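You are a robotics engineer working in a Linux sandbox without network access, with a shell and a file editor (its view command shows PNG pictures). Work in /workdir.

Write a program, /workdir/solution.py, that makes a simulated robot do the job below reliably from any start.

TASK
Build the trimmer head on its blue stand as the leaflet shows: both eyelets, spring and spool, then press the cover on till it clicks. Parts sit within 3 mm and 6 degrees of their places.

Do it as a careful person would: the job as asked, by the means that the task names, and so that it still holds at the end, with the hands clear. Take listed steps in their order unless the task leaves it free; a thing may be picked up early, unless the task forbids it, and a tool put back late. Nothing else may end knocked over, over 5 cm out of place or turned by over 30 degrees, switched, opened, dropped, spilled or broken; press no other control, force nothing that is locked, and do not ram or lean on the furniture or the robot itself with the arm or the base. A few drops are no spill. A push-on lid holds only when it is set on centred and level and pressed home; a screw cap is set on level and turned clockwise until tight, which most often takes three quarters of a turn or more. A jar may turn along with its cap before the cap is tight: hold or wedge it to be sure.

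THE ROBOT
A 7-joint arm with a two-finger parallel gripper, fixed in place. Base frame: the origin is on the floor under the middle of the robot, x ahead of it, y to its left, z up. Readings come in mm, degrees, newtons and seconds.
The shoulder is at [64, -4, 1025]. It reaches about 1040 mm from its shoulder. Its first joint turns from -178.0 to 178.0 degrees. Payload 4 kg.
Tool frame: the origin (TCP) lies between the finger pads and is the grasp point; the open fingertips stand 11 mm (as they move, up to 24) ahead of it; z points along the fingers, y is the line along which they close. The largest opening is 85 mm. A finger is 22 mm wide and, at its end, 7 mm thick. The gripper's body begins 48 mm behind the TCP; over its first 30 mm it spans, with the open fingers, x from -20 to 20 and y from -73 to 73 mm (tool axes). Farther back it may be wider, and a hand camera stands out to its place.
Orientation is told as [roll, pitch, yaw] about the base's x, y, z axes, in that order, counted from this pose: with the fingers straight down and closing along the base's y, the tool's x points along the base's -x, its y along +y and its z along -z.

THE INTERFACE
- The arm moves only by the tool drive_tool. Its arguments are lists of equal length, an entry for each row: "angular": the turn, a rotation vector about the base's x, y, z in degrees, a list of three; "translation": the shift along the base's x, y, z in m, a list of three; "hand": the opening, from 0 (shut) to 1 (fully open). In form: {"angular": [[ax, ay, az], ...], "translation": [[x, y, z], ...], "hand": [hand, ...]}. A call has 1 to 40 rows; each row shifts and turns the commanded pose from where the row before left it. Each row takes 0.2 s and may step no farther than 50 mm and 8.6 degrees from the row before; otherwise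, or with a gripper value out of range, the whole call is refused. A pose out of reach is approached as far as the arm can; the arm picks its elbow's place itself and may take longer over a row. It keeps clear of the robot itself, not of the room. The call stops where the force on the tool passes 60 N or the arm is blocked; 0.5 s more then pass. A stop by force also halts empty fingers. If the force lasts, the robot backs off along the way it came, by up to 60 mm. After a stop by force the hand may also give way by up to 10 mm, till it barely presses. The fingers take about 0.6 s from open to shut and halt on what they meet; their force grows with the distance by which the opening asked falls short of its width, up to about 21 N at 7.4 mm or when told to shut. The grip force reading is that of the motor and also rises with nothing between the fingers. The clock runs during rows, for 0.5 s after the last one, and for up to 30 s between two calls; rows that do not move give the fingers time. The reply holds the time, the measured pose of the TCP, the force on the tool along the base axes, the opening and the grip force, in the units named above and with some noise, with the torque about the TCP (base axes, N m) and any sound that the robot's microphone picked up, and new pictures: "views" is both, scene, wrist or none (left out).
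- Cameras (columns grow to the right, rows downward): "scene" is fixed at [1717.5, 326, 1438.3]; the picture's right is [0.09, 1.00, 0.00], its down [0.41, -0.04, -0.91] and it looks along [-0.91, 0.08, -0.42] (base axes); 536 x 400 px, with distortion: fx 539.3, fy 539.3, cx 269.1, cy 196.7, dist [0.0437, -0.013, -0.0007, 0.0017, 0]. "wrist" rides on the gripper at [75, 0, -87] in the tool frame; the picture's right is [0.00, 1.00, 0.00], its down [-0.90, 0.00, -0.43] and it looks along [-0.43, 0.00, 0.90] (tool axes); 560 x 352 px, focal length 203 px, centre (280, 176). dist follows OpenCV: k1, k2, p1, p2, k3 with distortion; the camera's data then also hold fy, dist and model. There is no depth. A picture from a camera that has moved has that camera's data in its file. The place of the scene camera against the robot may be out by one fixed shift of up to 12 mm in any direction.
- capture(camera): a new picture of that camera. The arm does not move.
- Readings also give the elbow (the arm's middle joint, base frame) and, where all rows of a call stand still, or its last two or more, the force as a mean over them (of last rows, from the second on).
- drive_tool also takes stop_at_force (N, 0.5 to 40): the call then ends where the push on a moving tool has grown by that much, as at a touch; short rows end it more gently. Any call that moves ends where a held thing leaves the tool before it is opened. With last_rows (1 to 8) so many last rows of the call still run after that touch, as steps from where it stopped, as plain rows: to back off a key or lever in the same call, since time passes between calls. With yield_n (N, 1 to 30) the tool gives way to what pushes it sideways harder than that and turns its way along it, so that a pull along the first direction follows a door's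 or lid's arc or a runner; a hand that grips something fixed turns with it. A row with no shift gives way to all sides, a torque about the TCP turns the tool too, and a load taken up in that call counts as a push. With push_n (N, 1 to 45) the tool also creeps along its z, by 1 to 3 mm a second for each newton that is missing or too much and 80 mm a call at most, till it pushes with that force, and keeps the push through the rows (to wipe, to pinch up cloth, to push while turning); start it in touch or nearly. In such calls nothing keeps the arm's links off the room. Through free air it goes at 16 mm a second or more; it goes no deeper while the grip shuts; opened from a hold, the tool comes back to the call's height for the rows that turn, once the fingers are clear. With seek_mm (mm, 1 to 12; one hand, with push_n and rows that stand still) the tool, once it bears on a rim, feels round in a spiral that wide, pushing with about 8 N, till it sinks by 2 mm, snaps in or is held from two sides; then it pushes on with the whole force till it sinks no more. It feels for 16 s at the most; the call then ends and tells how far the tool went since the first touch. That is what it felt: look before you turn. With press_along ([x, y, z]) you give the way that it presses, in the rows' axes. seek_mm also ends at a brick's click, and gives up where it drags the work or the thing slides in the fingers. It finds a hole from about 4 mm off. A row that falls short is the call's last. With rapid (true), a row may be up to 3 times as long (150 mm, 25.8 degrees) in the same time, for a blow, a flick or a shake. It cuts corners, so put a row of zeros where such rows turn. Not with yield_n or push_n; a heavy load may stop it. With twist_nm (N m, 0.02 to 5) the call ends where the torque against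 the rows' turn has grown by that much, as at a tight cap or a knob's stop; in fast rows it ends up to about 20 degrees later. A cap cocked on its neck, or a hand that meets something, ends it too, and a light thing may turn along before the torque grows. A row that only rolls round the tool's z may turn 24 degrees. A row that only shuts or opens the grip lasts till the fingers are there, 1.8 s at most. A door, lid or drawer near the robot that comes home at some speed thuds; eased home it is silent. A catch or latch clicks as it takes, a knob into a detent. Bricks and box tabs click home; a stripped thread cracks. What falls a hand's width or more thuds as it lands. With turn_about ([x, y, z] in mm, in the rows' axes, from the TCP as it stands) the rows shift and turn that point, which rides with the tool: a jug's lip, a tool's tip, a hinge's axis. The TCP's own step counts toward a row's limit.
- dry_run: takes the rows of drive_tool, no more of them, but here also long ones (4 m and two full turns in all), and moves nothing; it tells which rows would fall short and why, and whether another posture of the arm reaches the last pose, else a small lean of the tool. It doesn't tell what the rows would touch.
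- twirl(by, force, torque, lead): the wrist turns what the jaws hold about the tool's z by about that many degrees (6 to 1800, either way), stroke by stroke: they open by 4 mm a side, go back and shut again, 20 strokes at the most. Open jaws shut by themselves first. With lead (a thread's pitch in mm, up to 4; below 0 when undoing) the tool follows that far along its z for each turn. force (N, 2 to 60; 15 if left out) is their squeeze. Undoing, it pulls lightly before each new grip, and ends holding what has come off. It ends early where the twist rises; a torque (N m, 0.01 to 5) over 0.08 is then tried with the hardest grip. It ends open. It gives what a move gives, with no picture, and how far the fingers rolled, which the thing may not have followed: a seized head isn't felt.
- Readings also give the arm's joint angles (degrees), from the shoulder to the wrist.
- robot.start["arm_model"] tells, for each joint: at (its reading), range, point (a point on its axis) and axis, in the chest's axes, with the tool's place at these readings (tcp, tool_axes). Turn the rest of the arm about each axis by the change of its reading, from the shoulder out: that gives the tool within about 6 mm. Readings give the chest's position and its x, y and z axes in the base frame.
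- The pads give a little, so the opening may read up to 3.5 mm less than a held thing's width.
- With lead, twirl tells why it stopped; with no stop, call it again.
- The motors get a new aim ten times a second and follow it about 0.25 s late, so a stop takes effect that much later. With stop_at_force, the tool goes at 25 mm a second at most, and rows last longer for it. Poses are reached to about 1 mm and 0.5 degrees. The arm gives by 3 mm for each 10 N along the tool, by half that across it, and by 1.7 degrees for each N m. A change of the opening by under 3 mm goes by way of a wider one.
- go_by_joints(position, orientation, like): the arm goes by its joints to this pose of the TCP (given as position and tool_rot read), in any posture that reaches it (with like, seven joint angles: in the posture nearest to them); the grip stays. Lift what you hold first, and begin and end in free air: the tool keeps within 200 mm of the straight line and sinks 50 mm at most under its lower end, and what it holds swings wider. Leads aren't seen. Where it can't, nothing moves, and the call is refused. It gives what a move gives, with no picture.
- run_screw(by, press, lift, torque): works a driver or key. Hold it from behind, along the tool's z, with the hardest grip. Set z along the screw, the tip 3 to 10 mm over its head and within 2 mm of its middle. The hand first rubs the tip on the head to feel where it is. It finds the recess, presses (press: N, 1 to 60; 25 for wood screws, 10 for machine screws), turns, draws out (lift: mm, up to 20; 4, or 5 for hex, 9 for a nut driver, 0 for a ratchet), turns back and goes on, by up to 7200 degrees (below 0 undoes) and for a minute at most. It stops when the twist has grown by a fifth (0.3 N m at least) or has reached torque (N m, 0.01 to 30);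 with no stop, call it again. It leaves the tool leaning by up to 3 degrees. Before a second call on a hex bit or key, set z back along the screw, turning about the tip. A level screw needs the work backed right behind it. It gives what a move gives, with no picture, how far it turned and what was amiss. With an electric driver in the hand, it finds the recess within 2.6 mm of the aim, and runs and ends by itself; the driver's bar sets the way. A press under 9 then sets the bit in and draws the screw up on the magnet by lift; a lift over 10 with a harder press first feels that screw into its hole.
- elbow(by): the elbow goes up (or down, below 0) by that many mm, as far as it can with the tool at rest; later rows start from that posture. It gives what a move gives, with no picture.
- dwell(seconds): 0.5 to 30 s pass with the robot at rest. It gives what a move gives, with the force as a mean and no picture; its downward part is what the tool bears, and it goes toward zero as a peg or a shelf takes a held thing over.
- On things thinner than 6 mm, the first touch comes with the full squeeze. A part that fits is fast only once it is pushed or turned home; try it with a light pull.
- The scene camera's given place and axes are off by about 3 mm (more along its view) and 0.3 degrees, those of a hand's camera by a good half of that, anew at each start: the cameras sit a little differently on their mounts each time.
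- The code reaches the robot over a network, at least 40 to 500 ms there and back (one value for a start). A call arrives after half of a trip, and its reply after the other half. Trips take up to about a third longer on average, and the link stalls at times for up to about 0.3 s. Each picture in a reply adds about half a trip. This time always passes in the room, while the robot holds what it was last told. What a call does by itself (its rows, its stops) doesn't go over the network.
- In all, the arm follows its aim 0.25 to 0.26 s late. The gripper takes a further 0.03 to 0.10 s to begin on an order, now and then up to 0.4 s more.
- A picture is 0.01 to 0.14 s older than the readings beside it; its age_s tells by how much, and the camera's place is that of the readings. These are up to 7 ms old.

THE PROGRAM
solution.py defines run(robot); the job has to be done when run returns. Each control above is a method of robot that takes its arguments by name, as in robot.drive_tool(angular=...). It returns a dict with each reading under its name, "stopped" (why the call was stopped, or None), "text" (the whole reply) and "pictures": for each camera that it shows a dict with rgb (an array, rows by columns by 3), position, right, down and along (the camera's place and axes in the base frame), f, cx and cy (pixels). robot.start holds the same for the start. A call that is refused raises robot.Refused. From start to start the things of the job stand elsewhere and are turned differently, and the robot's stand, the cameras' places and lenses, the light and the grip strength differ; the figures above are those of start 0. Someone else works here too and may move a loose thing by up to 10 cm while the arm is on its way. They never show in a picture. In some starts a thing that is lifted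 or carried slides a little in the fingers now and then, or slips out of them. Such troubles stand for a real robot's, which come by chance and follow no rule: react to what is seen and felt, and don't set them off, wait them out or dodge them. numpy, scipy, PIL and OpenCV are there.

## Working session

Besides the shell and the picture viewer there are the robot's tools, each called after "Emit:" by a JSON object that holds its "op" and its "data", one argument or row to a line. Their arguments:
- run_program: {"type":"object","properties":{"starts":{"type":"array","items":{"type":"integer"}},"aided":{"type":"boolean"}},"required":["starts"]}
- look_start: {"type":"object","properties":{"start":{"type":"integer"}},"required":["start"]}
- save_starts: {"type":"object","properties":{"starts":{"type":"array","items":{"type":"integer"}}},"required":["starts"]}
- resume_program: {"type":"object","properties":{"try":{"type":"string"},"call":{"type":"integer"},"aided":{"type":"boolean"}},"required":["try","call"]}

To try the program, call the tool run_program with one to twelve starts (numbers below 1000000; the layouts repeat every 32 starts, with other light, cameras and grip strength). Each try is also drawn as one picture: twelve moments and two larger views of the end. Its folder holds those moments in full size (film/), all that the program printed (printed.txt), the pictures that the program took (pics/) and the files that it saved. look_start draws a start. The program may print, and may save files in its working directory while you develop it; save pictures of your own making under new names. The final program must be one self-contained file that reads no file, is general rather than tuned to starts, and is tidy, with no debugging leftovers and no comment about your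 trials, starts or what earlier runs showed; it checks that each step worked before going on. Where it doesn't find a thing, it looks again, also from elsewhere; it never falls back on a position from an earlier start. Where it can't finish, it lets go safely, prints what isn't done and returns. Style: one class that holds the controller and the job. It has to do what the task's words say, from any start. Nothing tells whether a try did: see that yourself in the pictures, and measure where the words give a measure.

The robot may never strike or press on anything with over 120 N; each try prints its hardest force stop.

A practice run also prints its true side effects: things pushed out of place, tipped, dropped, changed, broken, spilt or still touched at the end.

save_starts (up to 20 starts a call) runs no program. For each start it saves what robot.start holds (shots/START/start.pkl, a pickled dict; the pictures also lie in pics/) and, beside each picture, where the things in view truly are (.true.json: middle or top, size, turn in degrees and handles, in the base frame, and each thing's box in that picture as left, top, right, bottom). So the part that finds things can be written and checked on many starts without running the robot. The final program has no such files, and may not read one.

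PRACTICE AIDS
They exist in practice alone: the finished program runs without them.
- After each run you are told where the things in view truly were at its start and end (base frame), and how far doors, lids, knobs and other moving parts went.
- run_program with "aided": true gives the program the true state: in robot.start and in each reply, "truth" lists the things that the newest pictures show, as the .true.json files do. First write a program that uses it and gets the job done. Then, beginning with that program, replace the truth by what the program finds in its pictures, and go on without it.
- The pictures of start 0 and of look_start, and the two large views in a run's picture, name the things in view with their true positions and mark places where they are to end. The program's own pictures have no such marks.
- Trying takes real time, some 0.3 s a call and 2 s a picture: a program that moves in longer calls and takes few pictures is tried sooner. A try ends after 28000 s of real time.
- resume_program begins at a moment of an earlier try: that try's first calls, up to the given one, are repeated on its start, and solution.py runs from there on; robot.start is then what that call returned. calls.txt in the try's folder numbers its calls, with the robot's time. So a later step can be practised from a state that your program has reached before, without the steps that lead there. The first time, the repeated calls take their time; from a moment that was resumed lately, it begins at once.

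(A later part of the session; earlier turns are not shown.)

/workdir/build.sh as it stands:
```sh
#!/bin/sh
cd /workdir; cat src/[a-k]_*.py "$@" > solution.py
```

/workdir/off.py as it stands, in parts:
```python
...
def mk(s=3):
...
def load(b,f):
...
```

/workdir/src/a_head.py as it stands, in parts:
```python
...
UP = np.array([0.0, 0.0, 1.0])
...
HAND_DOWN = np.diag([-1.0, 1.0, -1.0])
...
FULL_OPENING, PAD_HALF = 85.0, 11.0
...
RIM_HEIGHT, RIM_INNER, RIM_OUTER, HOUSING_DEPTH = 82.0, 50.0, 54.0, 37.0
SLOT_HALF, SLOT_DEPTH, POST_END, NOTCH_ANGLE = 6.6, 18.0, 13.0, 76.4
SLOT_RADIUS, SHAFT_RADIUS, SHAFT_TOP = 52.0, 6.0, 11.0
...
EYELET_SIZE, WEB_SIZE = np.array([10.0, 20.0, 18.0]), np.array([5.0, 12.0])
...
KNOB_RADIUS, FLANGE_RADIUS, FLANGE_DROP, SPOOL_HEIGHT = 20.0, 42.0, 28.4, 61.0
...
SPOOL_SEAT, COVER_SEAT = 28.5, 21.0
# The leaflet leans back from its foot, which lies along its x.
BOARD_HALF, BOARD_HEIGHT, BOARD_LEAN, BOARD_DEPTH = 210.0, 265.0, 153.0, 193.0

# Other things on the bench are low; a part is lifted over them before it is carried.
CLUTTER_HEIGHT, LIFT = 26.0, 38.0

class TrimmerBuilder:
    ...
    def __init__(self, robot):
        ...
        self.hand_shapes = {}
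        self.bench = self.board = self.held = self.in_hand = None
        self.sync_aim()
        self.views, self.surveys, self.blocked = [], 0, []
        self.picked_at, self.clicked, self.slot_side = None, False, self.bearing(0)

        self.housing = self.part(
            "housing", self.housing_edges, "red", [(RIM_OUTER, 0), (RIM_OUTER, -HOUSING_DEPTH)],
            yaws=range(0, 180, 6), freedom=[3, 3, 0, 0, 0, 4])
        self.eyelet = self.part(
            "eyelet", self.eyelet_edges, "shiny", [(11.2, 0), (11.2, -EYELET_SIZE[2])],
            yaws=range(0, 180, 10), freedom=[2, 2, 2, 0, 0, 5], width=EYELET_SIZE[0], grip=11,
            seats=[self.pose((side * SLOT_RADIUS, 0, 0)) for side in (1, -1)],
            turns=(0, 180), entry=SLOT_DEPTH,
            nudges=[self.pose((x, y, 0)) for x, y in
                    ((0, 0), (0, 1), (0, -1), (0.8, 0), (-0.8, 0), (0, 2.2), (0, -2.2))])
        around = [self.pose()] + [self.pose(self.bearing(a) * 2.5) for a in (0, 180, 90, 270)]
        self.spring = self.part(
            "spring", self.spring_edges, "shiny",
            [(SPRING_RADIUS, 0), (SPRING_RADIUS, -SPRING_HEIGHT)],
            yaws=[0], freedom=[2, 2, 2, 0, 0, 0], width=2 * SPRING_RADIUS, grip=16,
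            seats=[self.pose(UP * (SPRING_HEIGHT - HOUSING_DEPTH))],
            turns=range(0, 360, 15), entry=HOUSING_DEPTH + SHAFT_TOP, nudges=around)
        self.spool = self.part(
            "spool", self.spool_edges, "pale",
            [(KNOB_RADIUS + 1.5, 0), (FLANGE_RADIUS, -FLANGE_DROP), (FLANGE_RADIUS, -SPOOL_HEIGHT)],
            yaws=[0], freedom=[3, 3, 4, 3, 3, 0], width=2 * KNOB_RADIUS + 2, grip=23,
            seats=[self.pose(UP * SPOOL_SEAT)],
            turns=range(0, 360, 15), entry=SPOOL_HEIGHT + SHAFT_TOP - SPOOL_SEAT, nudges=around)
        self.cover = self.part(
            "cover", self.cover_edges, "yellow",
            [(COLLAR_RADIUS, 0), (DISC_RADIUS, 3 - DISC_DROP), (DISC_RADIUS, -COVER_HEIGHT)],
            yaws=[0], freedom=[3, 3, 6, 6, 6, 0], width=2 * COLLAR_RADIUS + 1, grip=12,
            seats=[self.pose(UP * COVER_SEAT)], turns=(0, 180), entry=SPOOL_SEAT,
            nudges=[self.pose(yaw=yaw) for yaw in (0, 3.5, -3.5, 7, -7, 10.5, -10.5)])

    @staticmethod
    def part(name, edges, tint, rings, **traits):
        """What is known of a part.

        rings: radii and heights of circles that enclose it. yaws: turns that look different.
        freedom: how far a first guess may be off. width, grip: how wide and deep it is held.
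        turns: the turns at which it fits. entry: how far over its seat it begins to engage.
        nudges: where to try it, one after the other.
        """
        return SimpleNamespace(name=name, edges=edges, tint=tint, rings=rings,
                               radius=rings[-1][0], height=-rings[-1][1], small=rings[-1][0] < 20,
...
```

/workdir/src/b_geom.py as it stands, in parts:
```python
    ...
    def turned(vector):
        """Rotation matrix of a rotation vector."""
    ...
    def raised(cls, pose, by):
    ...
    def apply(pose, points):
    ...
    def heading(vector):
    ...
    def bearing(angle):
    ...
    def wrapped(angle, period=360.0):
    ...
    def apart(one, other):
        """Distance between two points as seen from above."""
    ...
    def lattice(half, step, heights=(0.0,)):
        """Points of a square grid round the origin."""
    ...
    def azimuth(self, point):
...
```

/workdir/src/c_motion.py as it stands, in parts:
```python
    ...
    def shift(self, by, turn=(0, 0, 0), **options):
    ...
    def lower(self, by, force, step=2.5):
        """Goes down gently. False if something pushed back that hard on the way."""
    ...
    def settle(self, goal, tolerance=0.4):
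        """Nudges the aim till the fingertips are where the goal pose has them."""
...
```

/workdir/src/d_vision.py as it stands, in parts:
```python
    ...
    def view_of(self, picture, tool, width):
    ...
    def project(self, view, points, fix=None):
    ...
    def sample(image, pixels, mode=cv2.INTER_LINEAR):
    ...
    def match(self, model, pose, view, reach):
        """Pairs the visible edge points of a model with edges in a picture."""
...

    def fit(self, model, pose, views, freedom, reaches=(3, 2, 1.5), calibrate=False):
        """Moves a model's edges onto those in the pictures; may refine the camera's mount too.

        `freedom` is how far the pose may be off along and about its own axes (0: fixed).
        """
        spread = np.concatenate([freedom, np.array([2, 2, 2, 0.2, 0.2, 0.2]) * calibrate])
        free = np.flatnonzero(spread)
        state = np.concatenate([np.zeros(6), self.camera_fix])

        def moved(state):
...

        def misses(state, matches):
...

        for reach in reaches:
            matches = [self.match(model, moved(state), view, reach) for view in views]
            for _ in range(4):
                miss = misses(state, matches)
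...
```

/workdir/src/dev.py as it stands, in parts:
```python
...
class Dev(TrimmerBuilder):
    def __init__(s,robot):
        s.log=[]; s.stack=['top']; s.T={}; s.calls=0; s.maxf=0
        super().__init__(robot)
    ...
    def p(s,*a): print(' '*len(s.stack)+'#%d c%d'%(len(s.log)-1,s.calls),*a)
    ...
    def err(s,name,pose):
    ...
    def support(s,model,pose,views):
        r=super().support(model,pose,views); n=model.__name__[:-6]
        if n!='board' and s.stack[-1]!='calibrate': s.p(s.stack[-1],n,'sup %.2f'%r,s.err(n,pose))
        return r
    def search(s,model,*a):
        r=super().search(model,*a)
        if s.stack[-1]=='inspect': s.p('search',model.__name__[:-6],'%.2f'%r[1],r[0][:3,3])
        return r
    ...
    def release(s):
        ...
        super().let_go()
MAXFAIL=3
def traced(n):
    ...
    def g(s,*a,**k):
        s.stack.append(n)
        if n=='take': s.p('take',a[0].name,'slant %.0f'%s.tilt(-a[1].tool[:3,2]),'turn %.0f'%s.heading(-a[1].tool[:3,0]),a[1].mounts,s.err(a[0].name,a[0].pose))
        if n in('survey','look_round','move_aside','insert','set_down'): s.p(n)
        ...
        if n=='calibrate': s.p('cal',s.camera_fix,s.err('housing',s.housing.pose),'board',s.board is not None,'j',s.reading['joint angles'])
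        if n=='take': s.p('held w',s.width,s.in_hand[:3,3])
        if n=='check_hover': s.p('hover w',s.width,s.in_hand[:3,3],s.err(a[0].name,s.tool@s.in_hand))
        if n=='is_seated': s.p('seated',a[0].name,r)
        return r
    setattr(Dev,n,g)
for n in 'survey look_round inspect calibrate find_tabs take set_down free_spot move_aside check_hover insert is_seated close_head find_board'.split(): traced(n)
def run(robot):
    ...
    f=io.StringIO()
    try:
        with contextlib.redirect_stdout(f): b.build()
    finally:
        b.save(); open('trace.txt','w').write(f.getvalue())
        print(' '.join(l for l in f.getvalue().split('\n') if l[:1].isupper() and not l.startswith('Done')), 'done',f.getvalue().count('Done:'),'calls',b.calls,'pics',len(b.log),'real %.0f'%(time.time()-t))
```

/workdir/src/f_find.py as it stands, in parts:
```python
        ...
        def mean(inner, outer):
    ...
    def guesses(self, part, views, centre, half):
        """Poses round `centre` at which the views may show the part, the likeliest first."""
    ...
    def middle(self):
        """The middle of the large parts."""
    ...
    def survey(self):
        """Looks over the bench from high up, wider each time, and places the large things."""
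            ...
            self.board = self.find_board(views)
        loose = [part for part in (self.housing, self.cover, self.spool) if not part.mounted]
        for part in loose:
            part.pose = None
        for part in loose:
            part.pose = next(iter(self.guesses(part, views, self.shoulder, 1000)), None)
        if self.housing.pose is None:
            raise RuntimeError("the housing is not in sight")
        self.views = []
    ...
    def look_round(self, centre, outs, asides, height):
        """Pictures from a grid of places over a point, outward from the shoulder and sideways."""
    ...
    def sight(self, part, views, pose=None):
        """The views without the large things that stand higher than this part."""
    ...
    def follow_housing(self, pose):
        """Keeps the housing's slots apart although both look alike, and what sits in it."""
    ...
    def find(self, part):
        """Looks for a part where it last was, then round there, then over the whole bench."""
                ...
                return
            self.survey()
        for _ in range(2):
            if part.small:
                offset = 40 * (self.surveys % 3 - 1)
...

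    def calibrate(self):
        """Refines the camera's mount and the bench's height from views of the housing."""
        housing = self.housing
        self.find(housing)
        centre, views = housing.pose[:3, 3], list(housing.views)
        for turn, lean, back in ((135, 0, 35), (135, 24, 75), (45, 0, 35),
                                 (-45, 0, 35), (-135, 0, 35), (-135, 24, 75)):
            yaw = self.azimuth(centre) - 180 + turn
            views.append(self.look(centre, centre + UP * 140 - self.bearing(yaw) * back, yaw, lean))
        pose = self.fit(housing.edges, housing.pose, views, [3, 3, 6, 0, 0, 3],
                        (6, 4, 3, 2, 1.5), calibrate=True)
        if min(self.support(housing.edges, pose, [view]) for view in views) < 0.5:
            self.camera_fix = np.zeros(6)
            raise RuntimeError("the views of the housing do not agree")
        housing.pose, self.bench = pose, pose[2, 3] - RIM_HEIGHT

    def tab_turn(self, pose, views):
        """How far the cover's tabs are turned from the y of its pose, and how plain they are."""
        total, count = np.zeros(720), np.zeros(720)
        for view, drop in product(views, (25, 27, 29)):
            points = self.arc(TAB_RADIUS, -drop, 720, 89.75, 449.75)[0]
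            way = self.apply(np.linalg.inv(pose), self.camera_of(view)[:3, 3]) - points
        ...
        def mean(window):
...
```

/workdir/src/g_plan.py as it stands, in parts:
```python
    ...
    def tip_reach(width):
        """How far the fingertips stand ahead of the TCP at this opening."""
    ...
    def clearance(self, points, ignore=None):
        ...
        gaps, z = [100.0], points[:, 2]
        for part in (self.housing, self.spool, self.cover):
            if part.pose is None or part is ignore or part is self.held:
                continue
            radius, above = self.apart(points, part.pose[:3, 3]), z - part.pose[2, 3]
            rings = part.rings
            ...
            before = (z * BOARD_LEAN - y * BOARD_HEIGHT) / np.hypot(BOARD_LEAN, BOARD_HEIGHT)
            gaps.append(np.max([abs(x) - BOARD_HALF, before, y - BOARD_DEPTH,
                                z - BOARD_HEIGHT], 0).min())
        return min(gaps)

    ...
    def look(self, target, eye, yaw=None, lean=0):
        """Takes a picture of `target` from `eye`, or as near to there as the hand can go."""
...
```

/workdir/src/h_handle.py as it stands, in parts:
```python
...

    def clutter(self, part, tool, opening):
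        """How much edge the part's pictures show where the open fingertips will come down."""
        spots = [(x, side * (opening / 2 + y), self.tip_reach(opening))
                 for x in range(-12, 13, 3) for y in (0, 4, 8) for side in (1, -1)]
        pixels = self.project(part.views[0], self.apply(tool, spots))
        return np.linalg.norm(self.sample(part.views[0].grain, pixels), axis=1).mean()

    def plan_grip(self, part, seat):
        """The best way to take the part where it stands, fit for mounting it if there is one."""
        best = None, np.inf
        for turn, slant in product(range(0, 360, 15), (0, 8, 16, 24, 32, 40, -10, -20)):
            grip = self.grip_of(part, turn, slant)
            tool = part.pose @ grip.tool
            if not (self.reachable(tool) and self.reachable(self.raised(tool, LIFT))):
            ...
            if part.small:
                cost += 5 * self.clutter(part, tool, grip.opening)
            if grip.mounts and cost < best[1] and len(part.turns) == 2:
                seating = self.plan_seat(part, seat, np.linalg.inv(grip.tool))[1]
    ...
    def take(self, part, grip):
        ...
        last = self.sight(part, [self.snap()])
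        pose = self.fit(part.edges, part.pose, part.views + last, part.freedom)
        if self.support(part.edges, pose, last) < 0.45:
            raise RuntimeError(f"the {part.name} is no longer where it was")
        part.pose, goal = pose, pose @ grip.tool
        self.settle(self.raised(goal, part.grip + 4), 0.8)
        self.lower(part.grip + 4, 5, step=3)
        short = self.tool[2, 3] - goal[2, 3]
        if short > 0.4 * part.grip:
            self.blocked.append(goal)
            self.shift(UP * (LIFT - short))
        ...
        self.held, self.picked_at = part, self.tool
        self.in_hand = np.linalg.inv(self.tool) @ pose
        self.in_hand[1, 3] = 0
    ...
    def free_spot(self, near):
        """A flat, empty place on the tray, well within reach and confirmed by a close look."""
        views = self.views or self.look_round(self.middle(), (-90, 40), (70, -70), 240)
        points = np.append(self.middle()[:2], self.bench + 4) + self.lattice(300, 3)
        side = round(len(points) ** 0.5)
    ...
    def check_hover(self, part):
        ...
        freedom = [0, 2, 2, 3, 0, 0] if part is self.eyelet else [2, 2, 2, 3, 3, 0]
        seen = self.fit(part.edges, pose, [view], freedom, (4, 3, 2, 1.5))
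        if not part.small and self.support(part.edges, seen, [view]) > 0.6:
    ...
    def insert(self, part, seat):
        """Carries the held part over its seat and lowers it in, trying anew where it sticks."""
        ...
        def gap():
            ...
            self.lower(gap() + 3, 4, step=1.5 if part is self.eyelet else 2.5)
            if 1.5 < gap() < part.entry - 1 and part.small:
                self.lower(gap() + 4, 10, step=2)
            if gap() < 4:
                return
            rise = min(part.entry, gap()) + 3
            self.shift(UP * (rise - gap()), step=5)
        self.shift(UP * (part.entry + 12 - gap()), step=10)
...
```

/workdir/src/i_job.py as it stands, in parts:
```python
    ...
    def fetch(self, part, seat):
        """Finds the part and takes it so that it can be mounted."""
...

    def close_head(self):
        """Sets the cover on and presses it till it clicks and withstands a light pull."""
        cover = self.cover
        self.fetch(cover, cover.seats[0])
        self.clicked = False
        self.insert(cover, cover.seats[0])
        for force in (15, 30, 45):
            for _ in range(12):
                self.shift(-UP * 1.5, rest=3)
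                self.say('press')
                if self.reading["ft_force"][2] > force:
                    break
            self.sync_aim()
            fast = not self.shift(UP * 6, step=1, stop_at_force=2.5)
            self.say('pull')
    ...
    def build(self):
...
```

View /workdir/v/a.png

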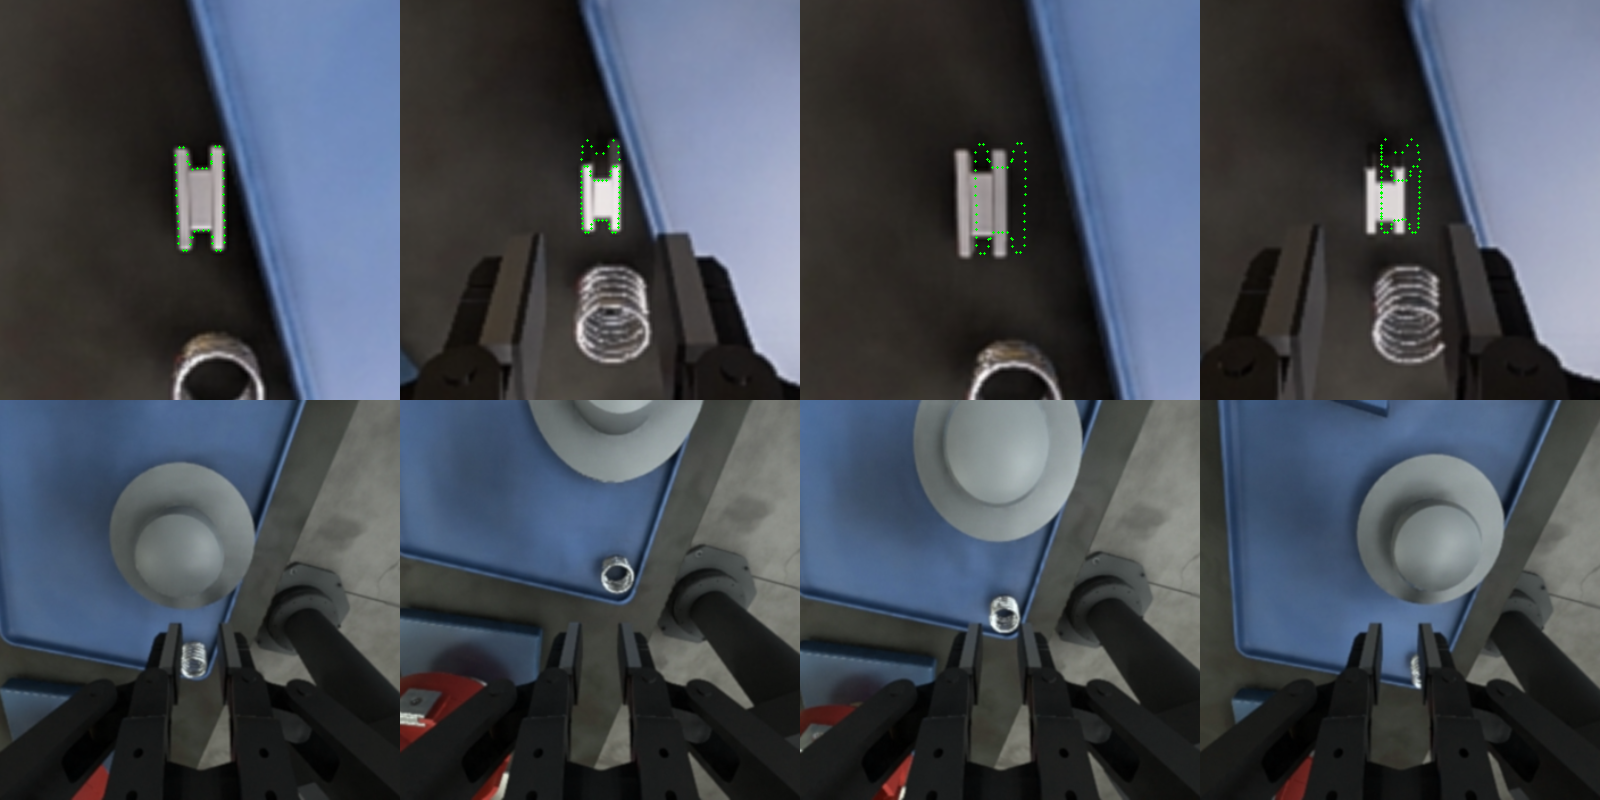

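```bash
cd /workdir && cat > sl.py <<'E'
import sys,glob,re,numpy as np
for f in sorted(glob.glob(f'runs/{sys.argv[1]}_start*/trace.txt'),key=lambda f:int(re.findall(r'start(\d+)',f)[0])):
    out=[]
    for l in open(f):
        l=re.sub(r'\s+',' ',l.replace('[',' [ ').replace(']',' ] ')); w=l.split()
        if 'ERR' not in w: 
            if 'LOST' in l: out.append('LOST')
            continue
        i=w.index('ERR'); e=np.array(w[i+2:i+5]+[w[i+7]],float); t=int(w[i+8][4:])
        if w[2]=='take' and 'sup' in w: name=w[3]; e0=e
        if w[2] in('hover','release'):
            d=e-e0
            if name in('spring','spool'): d[3]=0
            if abs(d[:3]).max()>1.6 or abs(d[3])>1.5 or t>2: out.append('%s %s %s tilt%d'%(name,w[2][:3],d.round(1),t))
    if out: print(f.split('/')[1][4:],' | '.join(out))
E
python sl.py 013; cat > t3.py <<'E'
from off import *
import re
for s in (0,3,4,5,6,8,10,11,12,13,14):
    b=mk(s); L=pickle.load(open(f'runs/013_start{s}/log.pkl','rb')); o=[]
    for k,l in enumerate(L):
        if l['name'].endswith('take') and l['w']<40:
            n='eyelet' if l['w']<30 or l['w']>33 and l['w']<36 else 'spring'; part=getattr(b,n)
            j=max(i for i in range(k) if L[i]['name'].endswith('inspect'))
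            v=b.view_of({**L[j]['pic'],'rgb':cv2.imdecode(L[j]['pic']['rgb'],1)},L[j]['tool'],L[j]['w']); b.camera_fix=l['fix']
            tool=b.raised(l['tool'],-38); op=l['w']; hw=op/2-7.5
            spots=np.array([[(x,side*y,b.tip_reach(op)) for x in range(-12,13,2)] for side in (1,-1) for y in np.arange(hw+4,op/2+9,1.5)])
            g=np.linalg.norm(b.sample(v.grain,b.project(v,b.apply(tool,spots))),axis=2)
            o.append('%s%d %.2f/%.2f'%(n[0],k,g.mean(),(g>0.6).mean()))
    print(s,' '.join(o))
E
python t3.py
```

```text
start0 eyelet hov [ 1.  -0.6 -0.3  1.6] tilt1 | eyelet rel [ 0.5 -0.7 -0.1  1.6] tilt1 | eyelet hov [ 0.1 -0.9  1.7  0.1] tilt0 | eyelet rel [ 0.1 -0.2  1.7  0. ] tilt0
start3 eyelet rel [ 0.  -2.2  0.   0. ] tilt0 | eyelet rel [-1.8 -2.2  0.1 14.8] tilt1
start5 eyelet hov [ 0.5 -1.   2.6  0.2] tilt0 | eyelet rel [-0.4 -1.   2.1 -0.5] tilt0 | cover hov [ 0.   0.7  0.2 -2.1] tilt1 | cover rel [-0.6  0.3 -0.1 -2.7] tilt0
start6 eyelet hov [-1.2  2.4  0.3 -0.5] tilt1 | eyelet rel [-1.6  2.3  0.  -0.2] tilt1
start8 eyelet rel [ 0.3 -1.8  0.1 -0.1] tilt1 | eyelet rel [ 0.3 -2.1 -0.3  0.2] tilt0
start10 eyelet rel [ 0.9 -1.5  0.  14.5] tilt1 | cover rel [-0.2  0.2 -0.3  1.9] tilt4
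start11 eyelet hov [ 2.  -0.9 -0.1 -0.1] tilt1 | eyelet rel [ 2.2 -1.3  0.   0.2] tilt0
start13 eyelet hov [-2.1  0.   0.   0.5] tilt0
start14 cover hov [ 0.4 -0.1  0.4  9.2] tilt2 | cover hov [-0.3  0.2 -0.4 14.4] tilt4 | cover hov [ 0.3  0.4  0.4 14.6] tilt0 | cover rel [ 0.3  0.2  0.4 15.2] tilt4 | cover hov [ 0.3  0.  -0.5  3.8] tilt1 | cover rel [ 1.9 -0.9 -1.9  8.4] tilt3 | cover hov [ 0.9  0.1 -0.1  3.8] tilt1 | cover rel [ 0.4  0.  -0.4  4.1] tilt0
0 e22 0.07/0.00 e28 0.07/0.03 s33 0.03/0.00
3 e22 0.05/0.00 e35 0.03/0.00 e37 0.15/0.01 s42 0.34/0.28 s44 0.35/0.29 s46 0.36/0.32
4 e22 0.06/0.03 e27 0.18/0.08 e32 0.02/0.00
5 e22 0.03/0.00 e27 0.02/0.00 s32 0.03/0.00 s37 0.06/0.00 s44 0.02/0.00
6 e44 0.06/0.01 e49 0.09/0.05 e54 0.05/0.00
8 e22 0.18/0.09 e28 0.10/0.04 e32 0.11/0.03 e35 0.18/0.11 e39 0.05/0.00 e44 0.18/0.03 e48 0.06/0.01 e51 0.15/0.08 e55 0.08/0.01 e60 0.16/0.04 e64 0.05/0.00 e67 0.20/0.12 e71 0.06/0.01 e76 0.11/0.05 e80 0.10/0.01 e83 0.21/0.10 e87 0.06/0.01
10 e22 0.13/0.03 e30 0.09/0.00 e32 0.11/0.04 e38 0.05/0.00 s43 0.05/0.02
11 e22 0.25/0.15 e24 0.14/0.12 e29 0.11/0.05 e36 0.11/0.07 s41 0.05/0.00
12 e22 0.17/0.00 e27 0.07/0.00 s32 0.14/0.00
13 e23 0.07/0.00 e25 0.13/0.02 e30 0.02/0.00 s35 0.03/0.00
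14 e22 0.08/0.00 e27 0.15/0.05 s32 0.06/0.00
```

```bash
cd /workdir && cat > ed.py <<'E'
import re
def sub(f,a,b,n=1):
    f='/workdir/src/'+f; s=open(f).read(); assert s.count(a)>=1,(f,a); open(f,'w').write(s.replace(a,b) if n==0 else s.replace(a,b,n))
def meth(f,name,new):
    """replace a method (with decorators) by new text"""
    f='/workdir/src/'+f; s=open(f).read()
    m=re.search(r'(    @\w+\n)*    def '+name+r'\(.*?(?=\n    (@|def |# ---)|\Z)',s,re.S); assert m,(f,name)
    open(f,'w').write(s[:m.start()]+new.lstrip('\n')+s[m.end():])
E
python - <<'E'
from ed import *
sub('d_vision.py','''reaches=(3, 2, 1.5), calibrate=False):
        """Moves a model's edges onto those in the pictures; may refine the camera's mount too.

        `freedom` is how far the pose may be off along and about its own axes (0: fixed).
        """
        spread = np.concatenate([freedom, np.array([2, 2, 2, 0.2, 0.2, 0.2]) * calibrate])
''','''reaches=(4, 3, 2, 1.5), apparent=None):
        """Moves a model's edges onto those in the pictures.

        `freedom` is how far the pose may be off along and about its own axes (0: fixed).
        Given the `apparent` pose in each view, it refines the camera's mount too.
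        """
        spread = np.r_[freedom, np.array([2, 2, 2, 0.2, 0.2, 0.2]) * bool(apparent)]
''')
sub('d_vision.py','''            matches = [self.match(model, moved(state), view, reach) for view in views]
''','''            poses, apparent = apparent or [moved(state)] * len(views), None
            matches = [self.match(model, *pair, reach) for pair in zip(poses, views)]
''')
meth('f_find.py','inspect','''
    def locate(self, part, guess, view, half):
        """The part's pose in one picture, up to `half` from a guess. None if it is not there."""
        views = self.sight(part, [view], guess)
        poses = [guess @ self.pose(yaw=self.wrapped(yaw, 180)) for yaw in part.yaws]
        pose, _ = self.search(part.edges, poses, self.lattice(half, 1 if part.small else 2), views)
        if part.freedom[2] > 2:
            pose, _ = self.search(part.edges, [pose], self.lattice(5, 1, range(-9, 10, 3)), views)
        pose = self.fit(part.edges, pose, views, part.freedom)
        return pose if self.support(part.edges, pose, views) > (0.7 if part.small else 0.55) else None

    def inspect(self, part, guess):
        """Looks closely where the part is thought to be, and keeps its pose if it is there."""
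        centre = guess[:3, 3]
        out = self.bearing(self.azimuth(centre))
        views = [self.look(centre, centre + UP * 135 + out * (0 if part.small else 25))]
        pose = self.locate(part, guess, views[0], 9 if part.small else 16)
        if pose is None:
            return False
        if not part.small:
            views.append(self.look(centre, centre + UP * 135 + self.tool[:3, 0] * 75))
            pose = self.fit(part.edges, pose, self.sight(part, views, pose), part.freedom)
        part.pose, part.views = pose, views
        if part is self.housing:
            self.follow_housing(pose)
        return True
''')
meth('f_find.py','calibrate','''
    def calibrate(self):
        """Refines the camera's mount and the bench's height from views of the housing."""
        housing = self.housing
        self.find(housing)
        centre, views = housing.pose[:3, 3], list(housing.views)
        for turn, lean, back in ((135, 0, 35), (135, 24, 75), (45, 0, 35),
                                 (-45, 0, 35), (-135, 0, 35), (-135, 24, 75)):
            yaw = self.azimuth(centre) - 180 + turn
            views.append(self.look(centre, centre + UP * 140 - self.bearing(yaw) * back, yaw, lean))
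        seen = [(self.locate(housing, housing.pose, view, 14), view) for view in views]
        seen = [(pose, view) for pose, view in seen if pose is not None]
        if len(seen) >= 6:
            poses, views = zip(*seen)
            pose = self.fit(housing.edges, housing.pose, views, [5, 5, 9, 0, 0, 3], (6, 3, 2, 1.5), poses)
            if min(self.support(housing.edges, pose, [view]) for view in views) > 0.55:
                housing.pose, housing.freedom[2], self.bench = pose, 0, pose[2, 3] - RIM_HEIGHT
                return
        self.camera_fix = np.zeros(6)
        raise RuntimeError("the views of the housing do not agree")
''')
sub('a_head.py','freedom=[3, 3, 0, 0, 0, 4])','freedom=[3, 3, 5, 0, 0, 4])')
sub('a_head.py','yaws=[0], freedom=[2, 2, 2, 0, 0, 0]','yaws=[0], freedom=[2, 2, 0, 0, 0, 0]')
sub('a_head.py','BOARD_HALF, BOARD_HEIGHT, BOARD_LEAN, BOARD_DEPTH = 210.0, 265.0, 153.0, 193.0','BOARD_HALF, BOARD_HEIGHT, BOARD_LEAN, BOARD_DEPTH, PROP_HALF = 210.0, 265.0, 153.0, 193.0, 135.0')
sub('a_head.py','CLUTTER_HEIGHT, LIFT = 26.0, 38.0','TRAY_HEIGHT, CLUTTER_HEIGHT, LIFT = 11.5, 26.0, 38.0')
sub('a_head.py','turns=(0, 180), entry=SLOT_DEPTH,','turns=(0, 180), entry=SLOT_DEPTH, caught=SLOT_DEPTH - 1, slack=8,')
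sub('a_head.py','entry=HOUSING_DEPTH + SHAFT_TOP, nudges','entry=HOUSING_DEPTH + SHAFT_TOP, caught=40, slack=12,\n            nudges')
sub('a_head.py','entry=SPOOL_HEIGHT + SHAFT_TOP - SPOOL_SEAT, nudges','entry=SPOOL_HEIGHT + SHAFT_TOP - SPOOL_SEAT,\n            caught=15, slack=15, nudges')
sub('a_head.py','''entry=SPOOL_SEAT,
            nudges=[self.pose(yaw=yaw) for yaw in (0, 3.5, -3.5, 7, -7, 10.5, -10.5)])''','''entry=SPOOL_SEAT,
            caught=13, slack=4,
            nudges=[self.pose(yaw=yaw) for yaw in sorted(range(-18, 19, 3), key=abs)])''')
sub('a_head.py','''        nudges: where''','''        caught: how far over its seat it is surely guided. slack: where it may be let go.
        nudges: where''')
sub('g_plan.py','''            gaps.append(np.max([abs(x) - BOARD_HALF, before, y - BOARD_DEPTH,
                                z - BOARD_HEIGHT], 0).min())
''','''            for half, behind in ((BOARD_HALF, -before - 8), (PROP_HALF, y - BOARD_DEPTH)):
                gaps.append(np.max([abs(x) - half, before, behind, z - BOARD_HEIGHT], 0).min())
''')
meth('h_handle.py','grip_of','''
    def grip_of(self, part, turn, slant, depth):
        """A way to hold a part: the tool in its frame, slanted about the line of closing."""
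        width = part.width
        if part is self.eyelet:
            width = abs(self.bearing(turn + 90)) @ EYELET_SIZE
        axes = self.turned(UP * turn) @ HAND_DOWN @ self.turned([0, slant, 0])
        tip = -UP * (depth - PAD_HALF * abs(axes[2, 0]) * 0.85)
        return SimpleNamespace(
            tool=self.pose(tip - axes[:, 2] * self.tip_reach(width), axes=axes),
            width=width, depth=depth, opening=round(width + (15 if part.small else 22)),
            mounts=part is not self.eyelet or (abs(slant) < 20 and turn % 180 == 90))
''')
meth('h_handle.py','clutter','''
    def clutter(self, part, tool, opening):
        """How much edge the part's picture shows where the fingertips will come down and close."""
        spots = [(x, side * (opening / 2 + y), self.tip_reach(opening))
                 for x in range(-12, 13, 2) for y in np.arange(-3.5, 9, 1.5) for side in (1, -1)]
        pixels = self.project(part.views[0], self.apply(tool, spots))
        return np.linalg.norm(self.sample(part.views[0].grain, pixels), axis=1).mean()
''')
sub('h_handle.py','''        for turn, slant in product(range(0, 360, 15), (0, 8, 16, 24, 32, 40, -10, -20)):
            grip = self.grip_of(part, turn, slant)
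''','''        turns = range(15, 360, 30) if part is self.cover else range(0, 360, 15)  # the collar's flats
        depths = {part.grip, min(part.grip, max(6, part.pose[2, 3] - self.bench - TRAY_HEIGHT))}
        for turn, slant, depth in product(turns, (0, 8, 16, 24, 32, 40, -10, -20), depths):
            grip = self.grip_of(part, turn, slant, depth)
''')
sub('h_handle.py','''                cost += 5 * self.clutter(part, tool, grip.opening)
''','''                cost += (part.grip - depth) / 4 \\
                    + self.clutter(part, tool, grip.opening) * (4 if depth == min(depths) else 12)
''')
sub('h_handle.py','''        pose = self.fit(part.edges, part.pose, part.views + last, part.freedom)
        if self.support(part.edges, pose, last) < 0.45:
            raise RuntimeError(f"the {part.name} is no longer where it was")
        part.pose, goal = pose, pose @ grip.tool
        self.settle(self.raised(goal, part.grip + 4), 0.8)
        self.lower(part.grip + 4, 5, step=3)
        short = self.tool[2, 3] - goal[2, 3]
        if short > 0.4 * part.grip:
''','''        if self.search(part.edges, [part.pose], self.lattice(1, 1, range(-5, 6)), last)[1] < 0.4:
            raise RuntimeError(f"the {part.name} is no longer where it was")
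        if part is not self.spring:
            part.pose = self.fit(part.edges, part.pose, part.views + last, part.freedom)
        goal = part.pose @ grip.tool
        self.settle(self.raised(goal, grip.depth + 5), 0.8)
        self.lower(grip.depth + 5, 5, step=3)
        short = self.tool[2, 3] - goal[2, 3]
        if short > 0.4 * grip.depth:
''')
sub('h_handle.py','self.in_hand = np.linalg.inv(self.tool) @ pose','self.in_hand = np.linalg.inv(self.tool) @ part.pose')
sub('h_handle.py',', freedom, (4, 3, 2, 1.5))',', freedom)')
sub('h_handle.py','''            if 1.5 < gap() < part.entry - 1 and part.small:
                self.lower(gap() + 4, 10, step=2)
            if gap() < 4:
                return
            rise = min(part.entry, gap()) + 3
''','''            if 1 < gap() < part.caught:
                self.lower(gap() + 9, 10, step=2)
            if gap() < part.slack:
                return
            rise = min(part.entry + 9, gap()) + 3
''')
meth('i_job.py','close_head','''
    def close_head(self):
        """Sets the cover on and presses it till it has clicked and withstands a light pull."""
        cover = self.cover
        self.fetch(cover, cover.seats[0])
        self.clicked = False
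        self.insert(cover, cover.seats[0])
        for force in (10, 20, 30, 40):
            self.lower(force + 6, force, step=2)
            if self.clicked and not self.shift(UP * 7, step=1, stop_at_force=2.5):
                self.release()
                return
        raise RuntimeError("the cover does not click home")
''')
sub('f_find.py','''        loose = [part for part in (self.housing, self.cover, self.spool) if not part.mounted]
        for part in loose:
            part.pose = None
        for part in loose:
            part.pose = next(iter(self.guesses(part, views, self.shoulder, 1000)), None)
''','''        loose = [part for part in (self.housing, self.cover, self.spool)
                 if not part.mounted and part is not self.held]
        for part in loose:
            part.pose = None
        for part in loose:
            part.pose = next(iter(self.guesses(part, views, self.shoulder, 1000)), None)
''')
sub('h_handle.py','''        views = self.views or self.look_round(self.middle(), (-90, 40), (70, -70), 240)
''','''        self.survey()
        views = self.look_round(self.middle(), (-90, 40), (70, -70), 240)
''')
sub('h_handle.py','''        for part in (self.housing, self.spool, self.cover):
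            merits -= np.maximum(0, part.radius + 65 - self.apart(points, part.pose[:3, 3])) / 3
''','''        for part in (self.housing, self.spool, self.cover):
            if part.pose is not None:
                merits -= np.maximum(0, part.radius + 65 - self.apart(points, part.pose[:3, 3])) / 3
''')
sub('dev.py','''        with contextlib.redirect_stdout(f): b.build()
''','''        with contextlib.redirect_stdout(f): b.build()
    except SystemError: print('GAVE UP')
''')
sub('dev.py',"MAXFAIL=3","MAXFAIL=5")
sub('dev.py',"        if s.stack[-1]=='inspect': s.p('search'","        if s.stack[-1] in('inspect','take'): s.p('search' if s.stack[-1]=='inspect' else 'last'")
sub('dev.py',"'turn %.0f'%s.heading(-a[1].tool[:3,0]),","'turn %.0f'%s.heading(-a[1].tool[:3,0]),'d%.0f'%a[1].depth,")
sub('dev.py',"s.p('held w',s.width,s.in_hand[:3,3])","s.p('held w',s.width,s.in_hand[:3,3],s.err(a[0].name,a[0].pose))")
sub('dev.py',"s.stack[-1]!='calibrate'","s.stack[-1] not in('calibrate','is_seated')")
sub('dev.py',"        if n=='is_seated': s.p('seated',a[0].name,r)\n","        if n=='is_seated' and s.seen!=(len(s.log),a[0].name,a[1][0,3]): s.p('seated',a[0].name,r,'%.2f'%s.lastsup[0],s.lastsup[1] if r else ''); s.seen=(len(s.log),a[0].name,a[1][0,3])\n")
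sub('dev.py',"n=model.__name__[:-6]\n","n=model.__name__[:-6]\n        if n!='board': s.lastsup=r,s.err(n,pose)\n")
sub('dev.py',"s.maxf=0","s.maxf=0; s.seen=None")
E
cat > t3.py <<'E'
from off import *
b=mk(7); L=load(b,'runs/013_start7/log.pkl'); h=b.housing; b.bench=798
V=[l['v'] for l in L[18:26]]; H=L[25]['poses']['housing']
t=time.time(); poses=[b.locate(h,H,v,14) for v in V]; print(time.time()-t,[p[:3,3] for p in poses])
pose=b.fit(h.edges,H,V,[5,5,9,0,0,3],(6,3,2,1.5),poses)
print(b.camera_fix,pose[:3,3],np.array([b.support(b.housing_edges,pose,[v]) for v in V]))
E
python t3.py; ./build.sh src/dev.py
```

```text
1.904111385345459 [array([556.13, 348.35, 879.58]), array([559.  , 347.26, 879.37]), array([561.59, 349.79, 879.69]), array([562.08, 350.41, 880.43]), array([557.35, 347.4 , 879.74]), array([555.77, 351.5 , 879.18]), array([561.77, 349.95, 879.95]), array([559.92, 354.14, 881.14])]
[ 0.76 -2.23 -3.62 -0.12 -0.12 -0.11] [558.44 350.51 882.11] [0.88 0.81 0.87 0.85 0.87 0.83 0.84 0.86]
```

```bash
cd /workdir && python - <<'E'
from ed import *
sub('h_handle.py','''        self.survey()
        views = self.look_round(self.middle(), (-90, 40), (70, -70), 240)
''','''        views = self.look_round(self.middle(), (-90, 40), (70, -70), 240)
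        for part in (self.spool, self.cover):
            part.pose = next(iter(self.guesses(part, views, self.middle(), 400)), part.pose)
''')
sub('f_find.py','''        for part in loose:
            part.pose = None
        for part in loose:
            part.pose = next(iter(self.guesses(part, views, self.shoulder, 1000)), None)
        if self.housing.pose is None:
            raise RuntimeError("the housing is not in sight")
        self.views = []
        for part in (self.eyelet, self.spring):
            part.ruled_out = []
''','''        self.views, self.eyelet.ruled_out, self.spring.ruled_out = [], [], []
        before = self.housing.pose
        for part in loose:
            part.pose = None
        for part in loose:
            part.pose = next(iter(self.guesses(part, views, self.shoulder, 1000)), None)
        guess, self.housing.pose = self.housing.pose, before
        if guess is not None:
            self.follow_housing(guess)
        if guess is None or not self.inspect(self.housing, guess):
            raise RuntimeError("the housing is not in sight")
''')
sub('f_find.py','''        self.find(housing)
        centre, views = housing.pose''','''        if not housing.views:
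            self.find(housing)
        centre, views = housing.pose''')
sub('f_find.py','''        self.camera_fix = np.zeros(6)
        raise''','''        self.camera_fix, housing.views = np.zeros(6), []
        raise''')
E
./build.sh src/dev.py; python -c "import solution"
```

```text
(no output)
```

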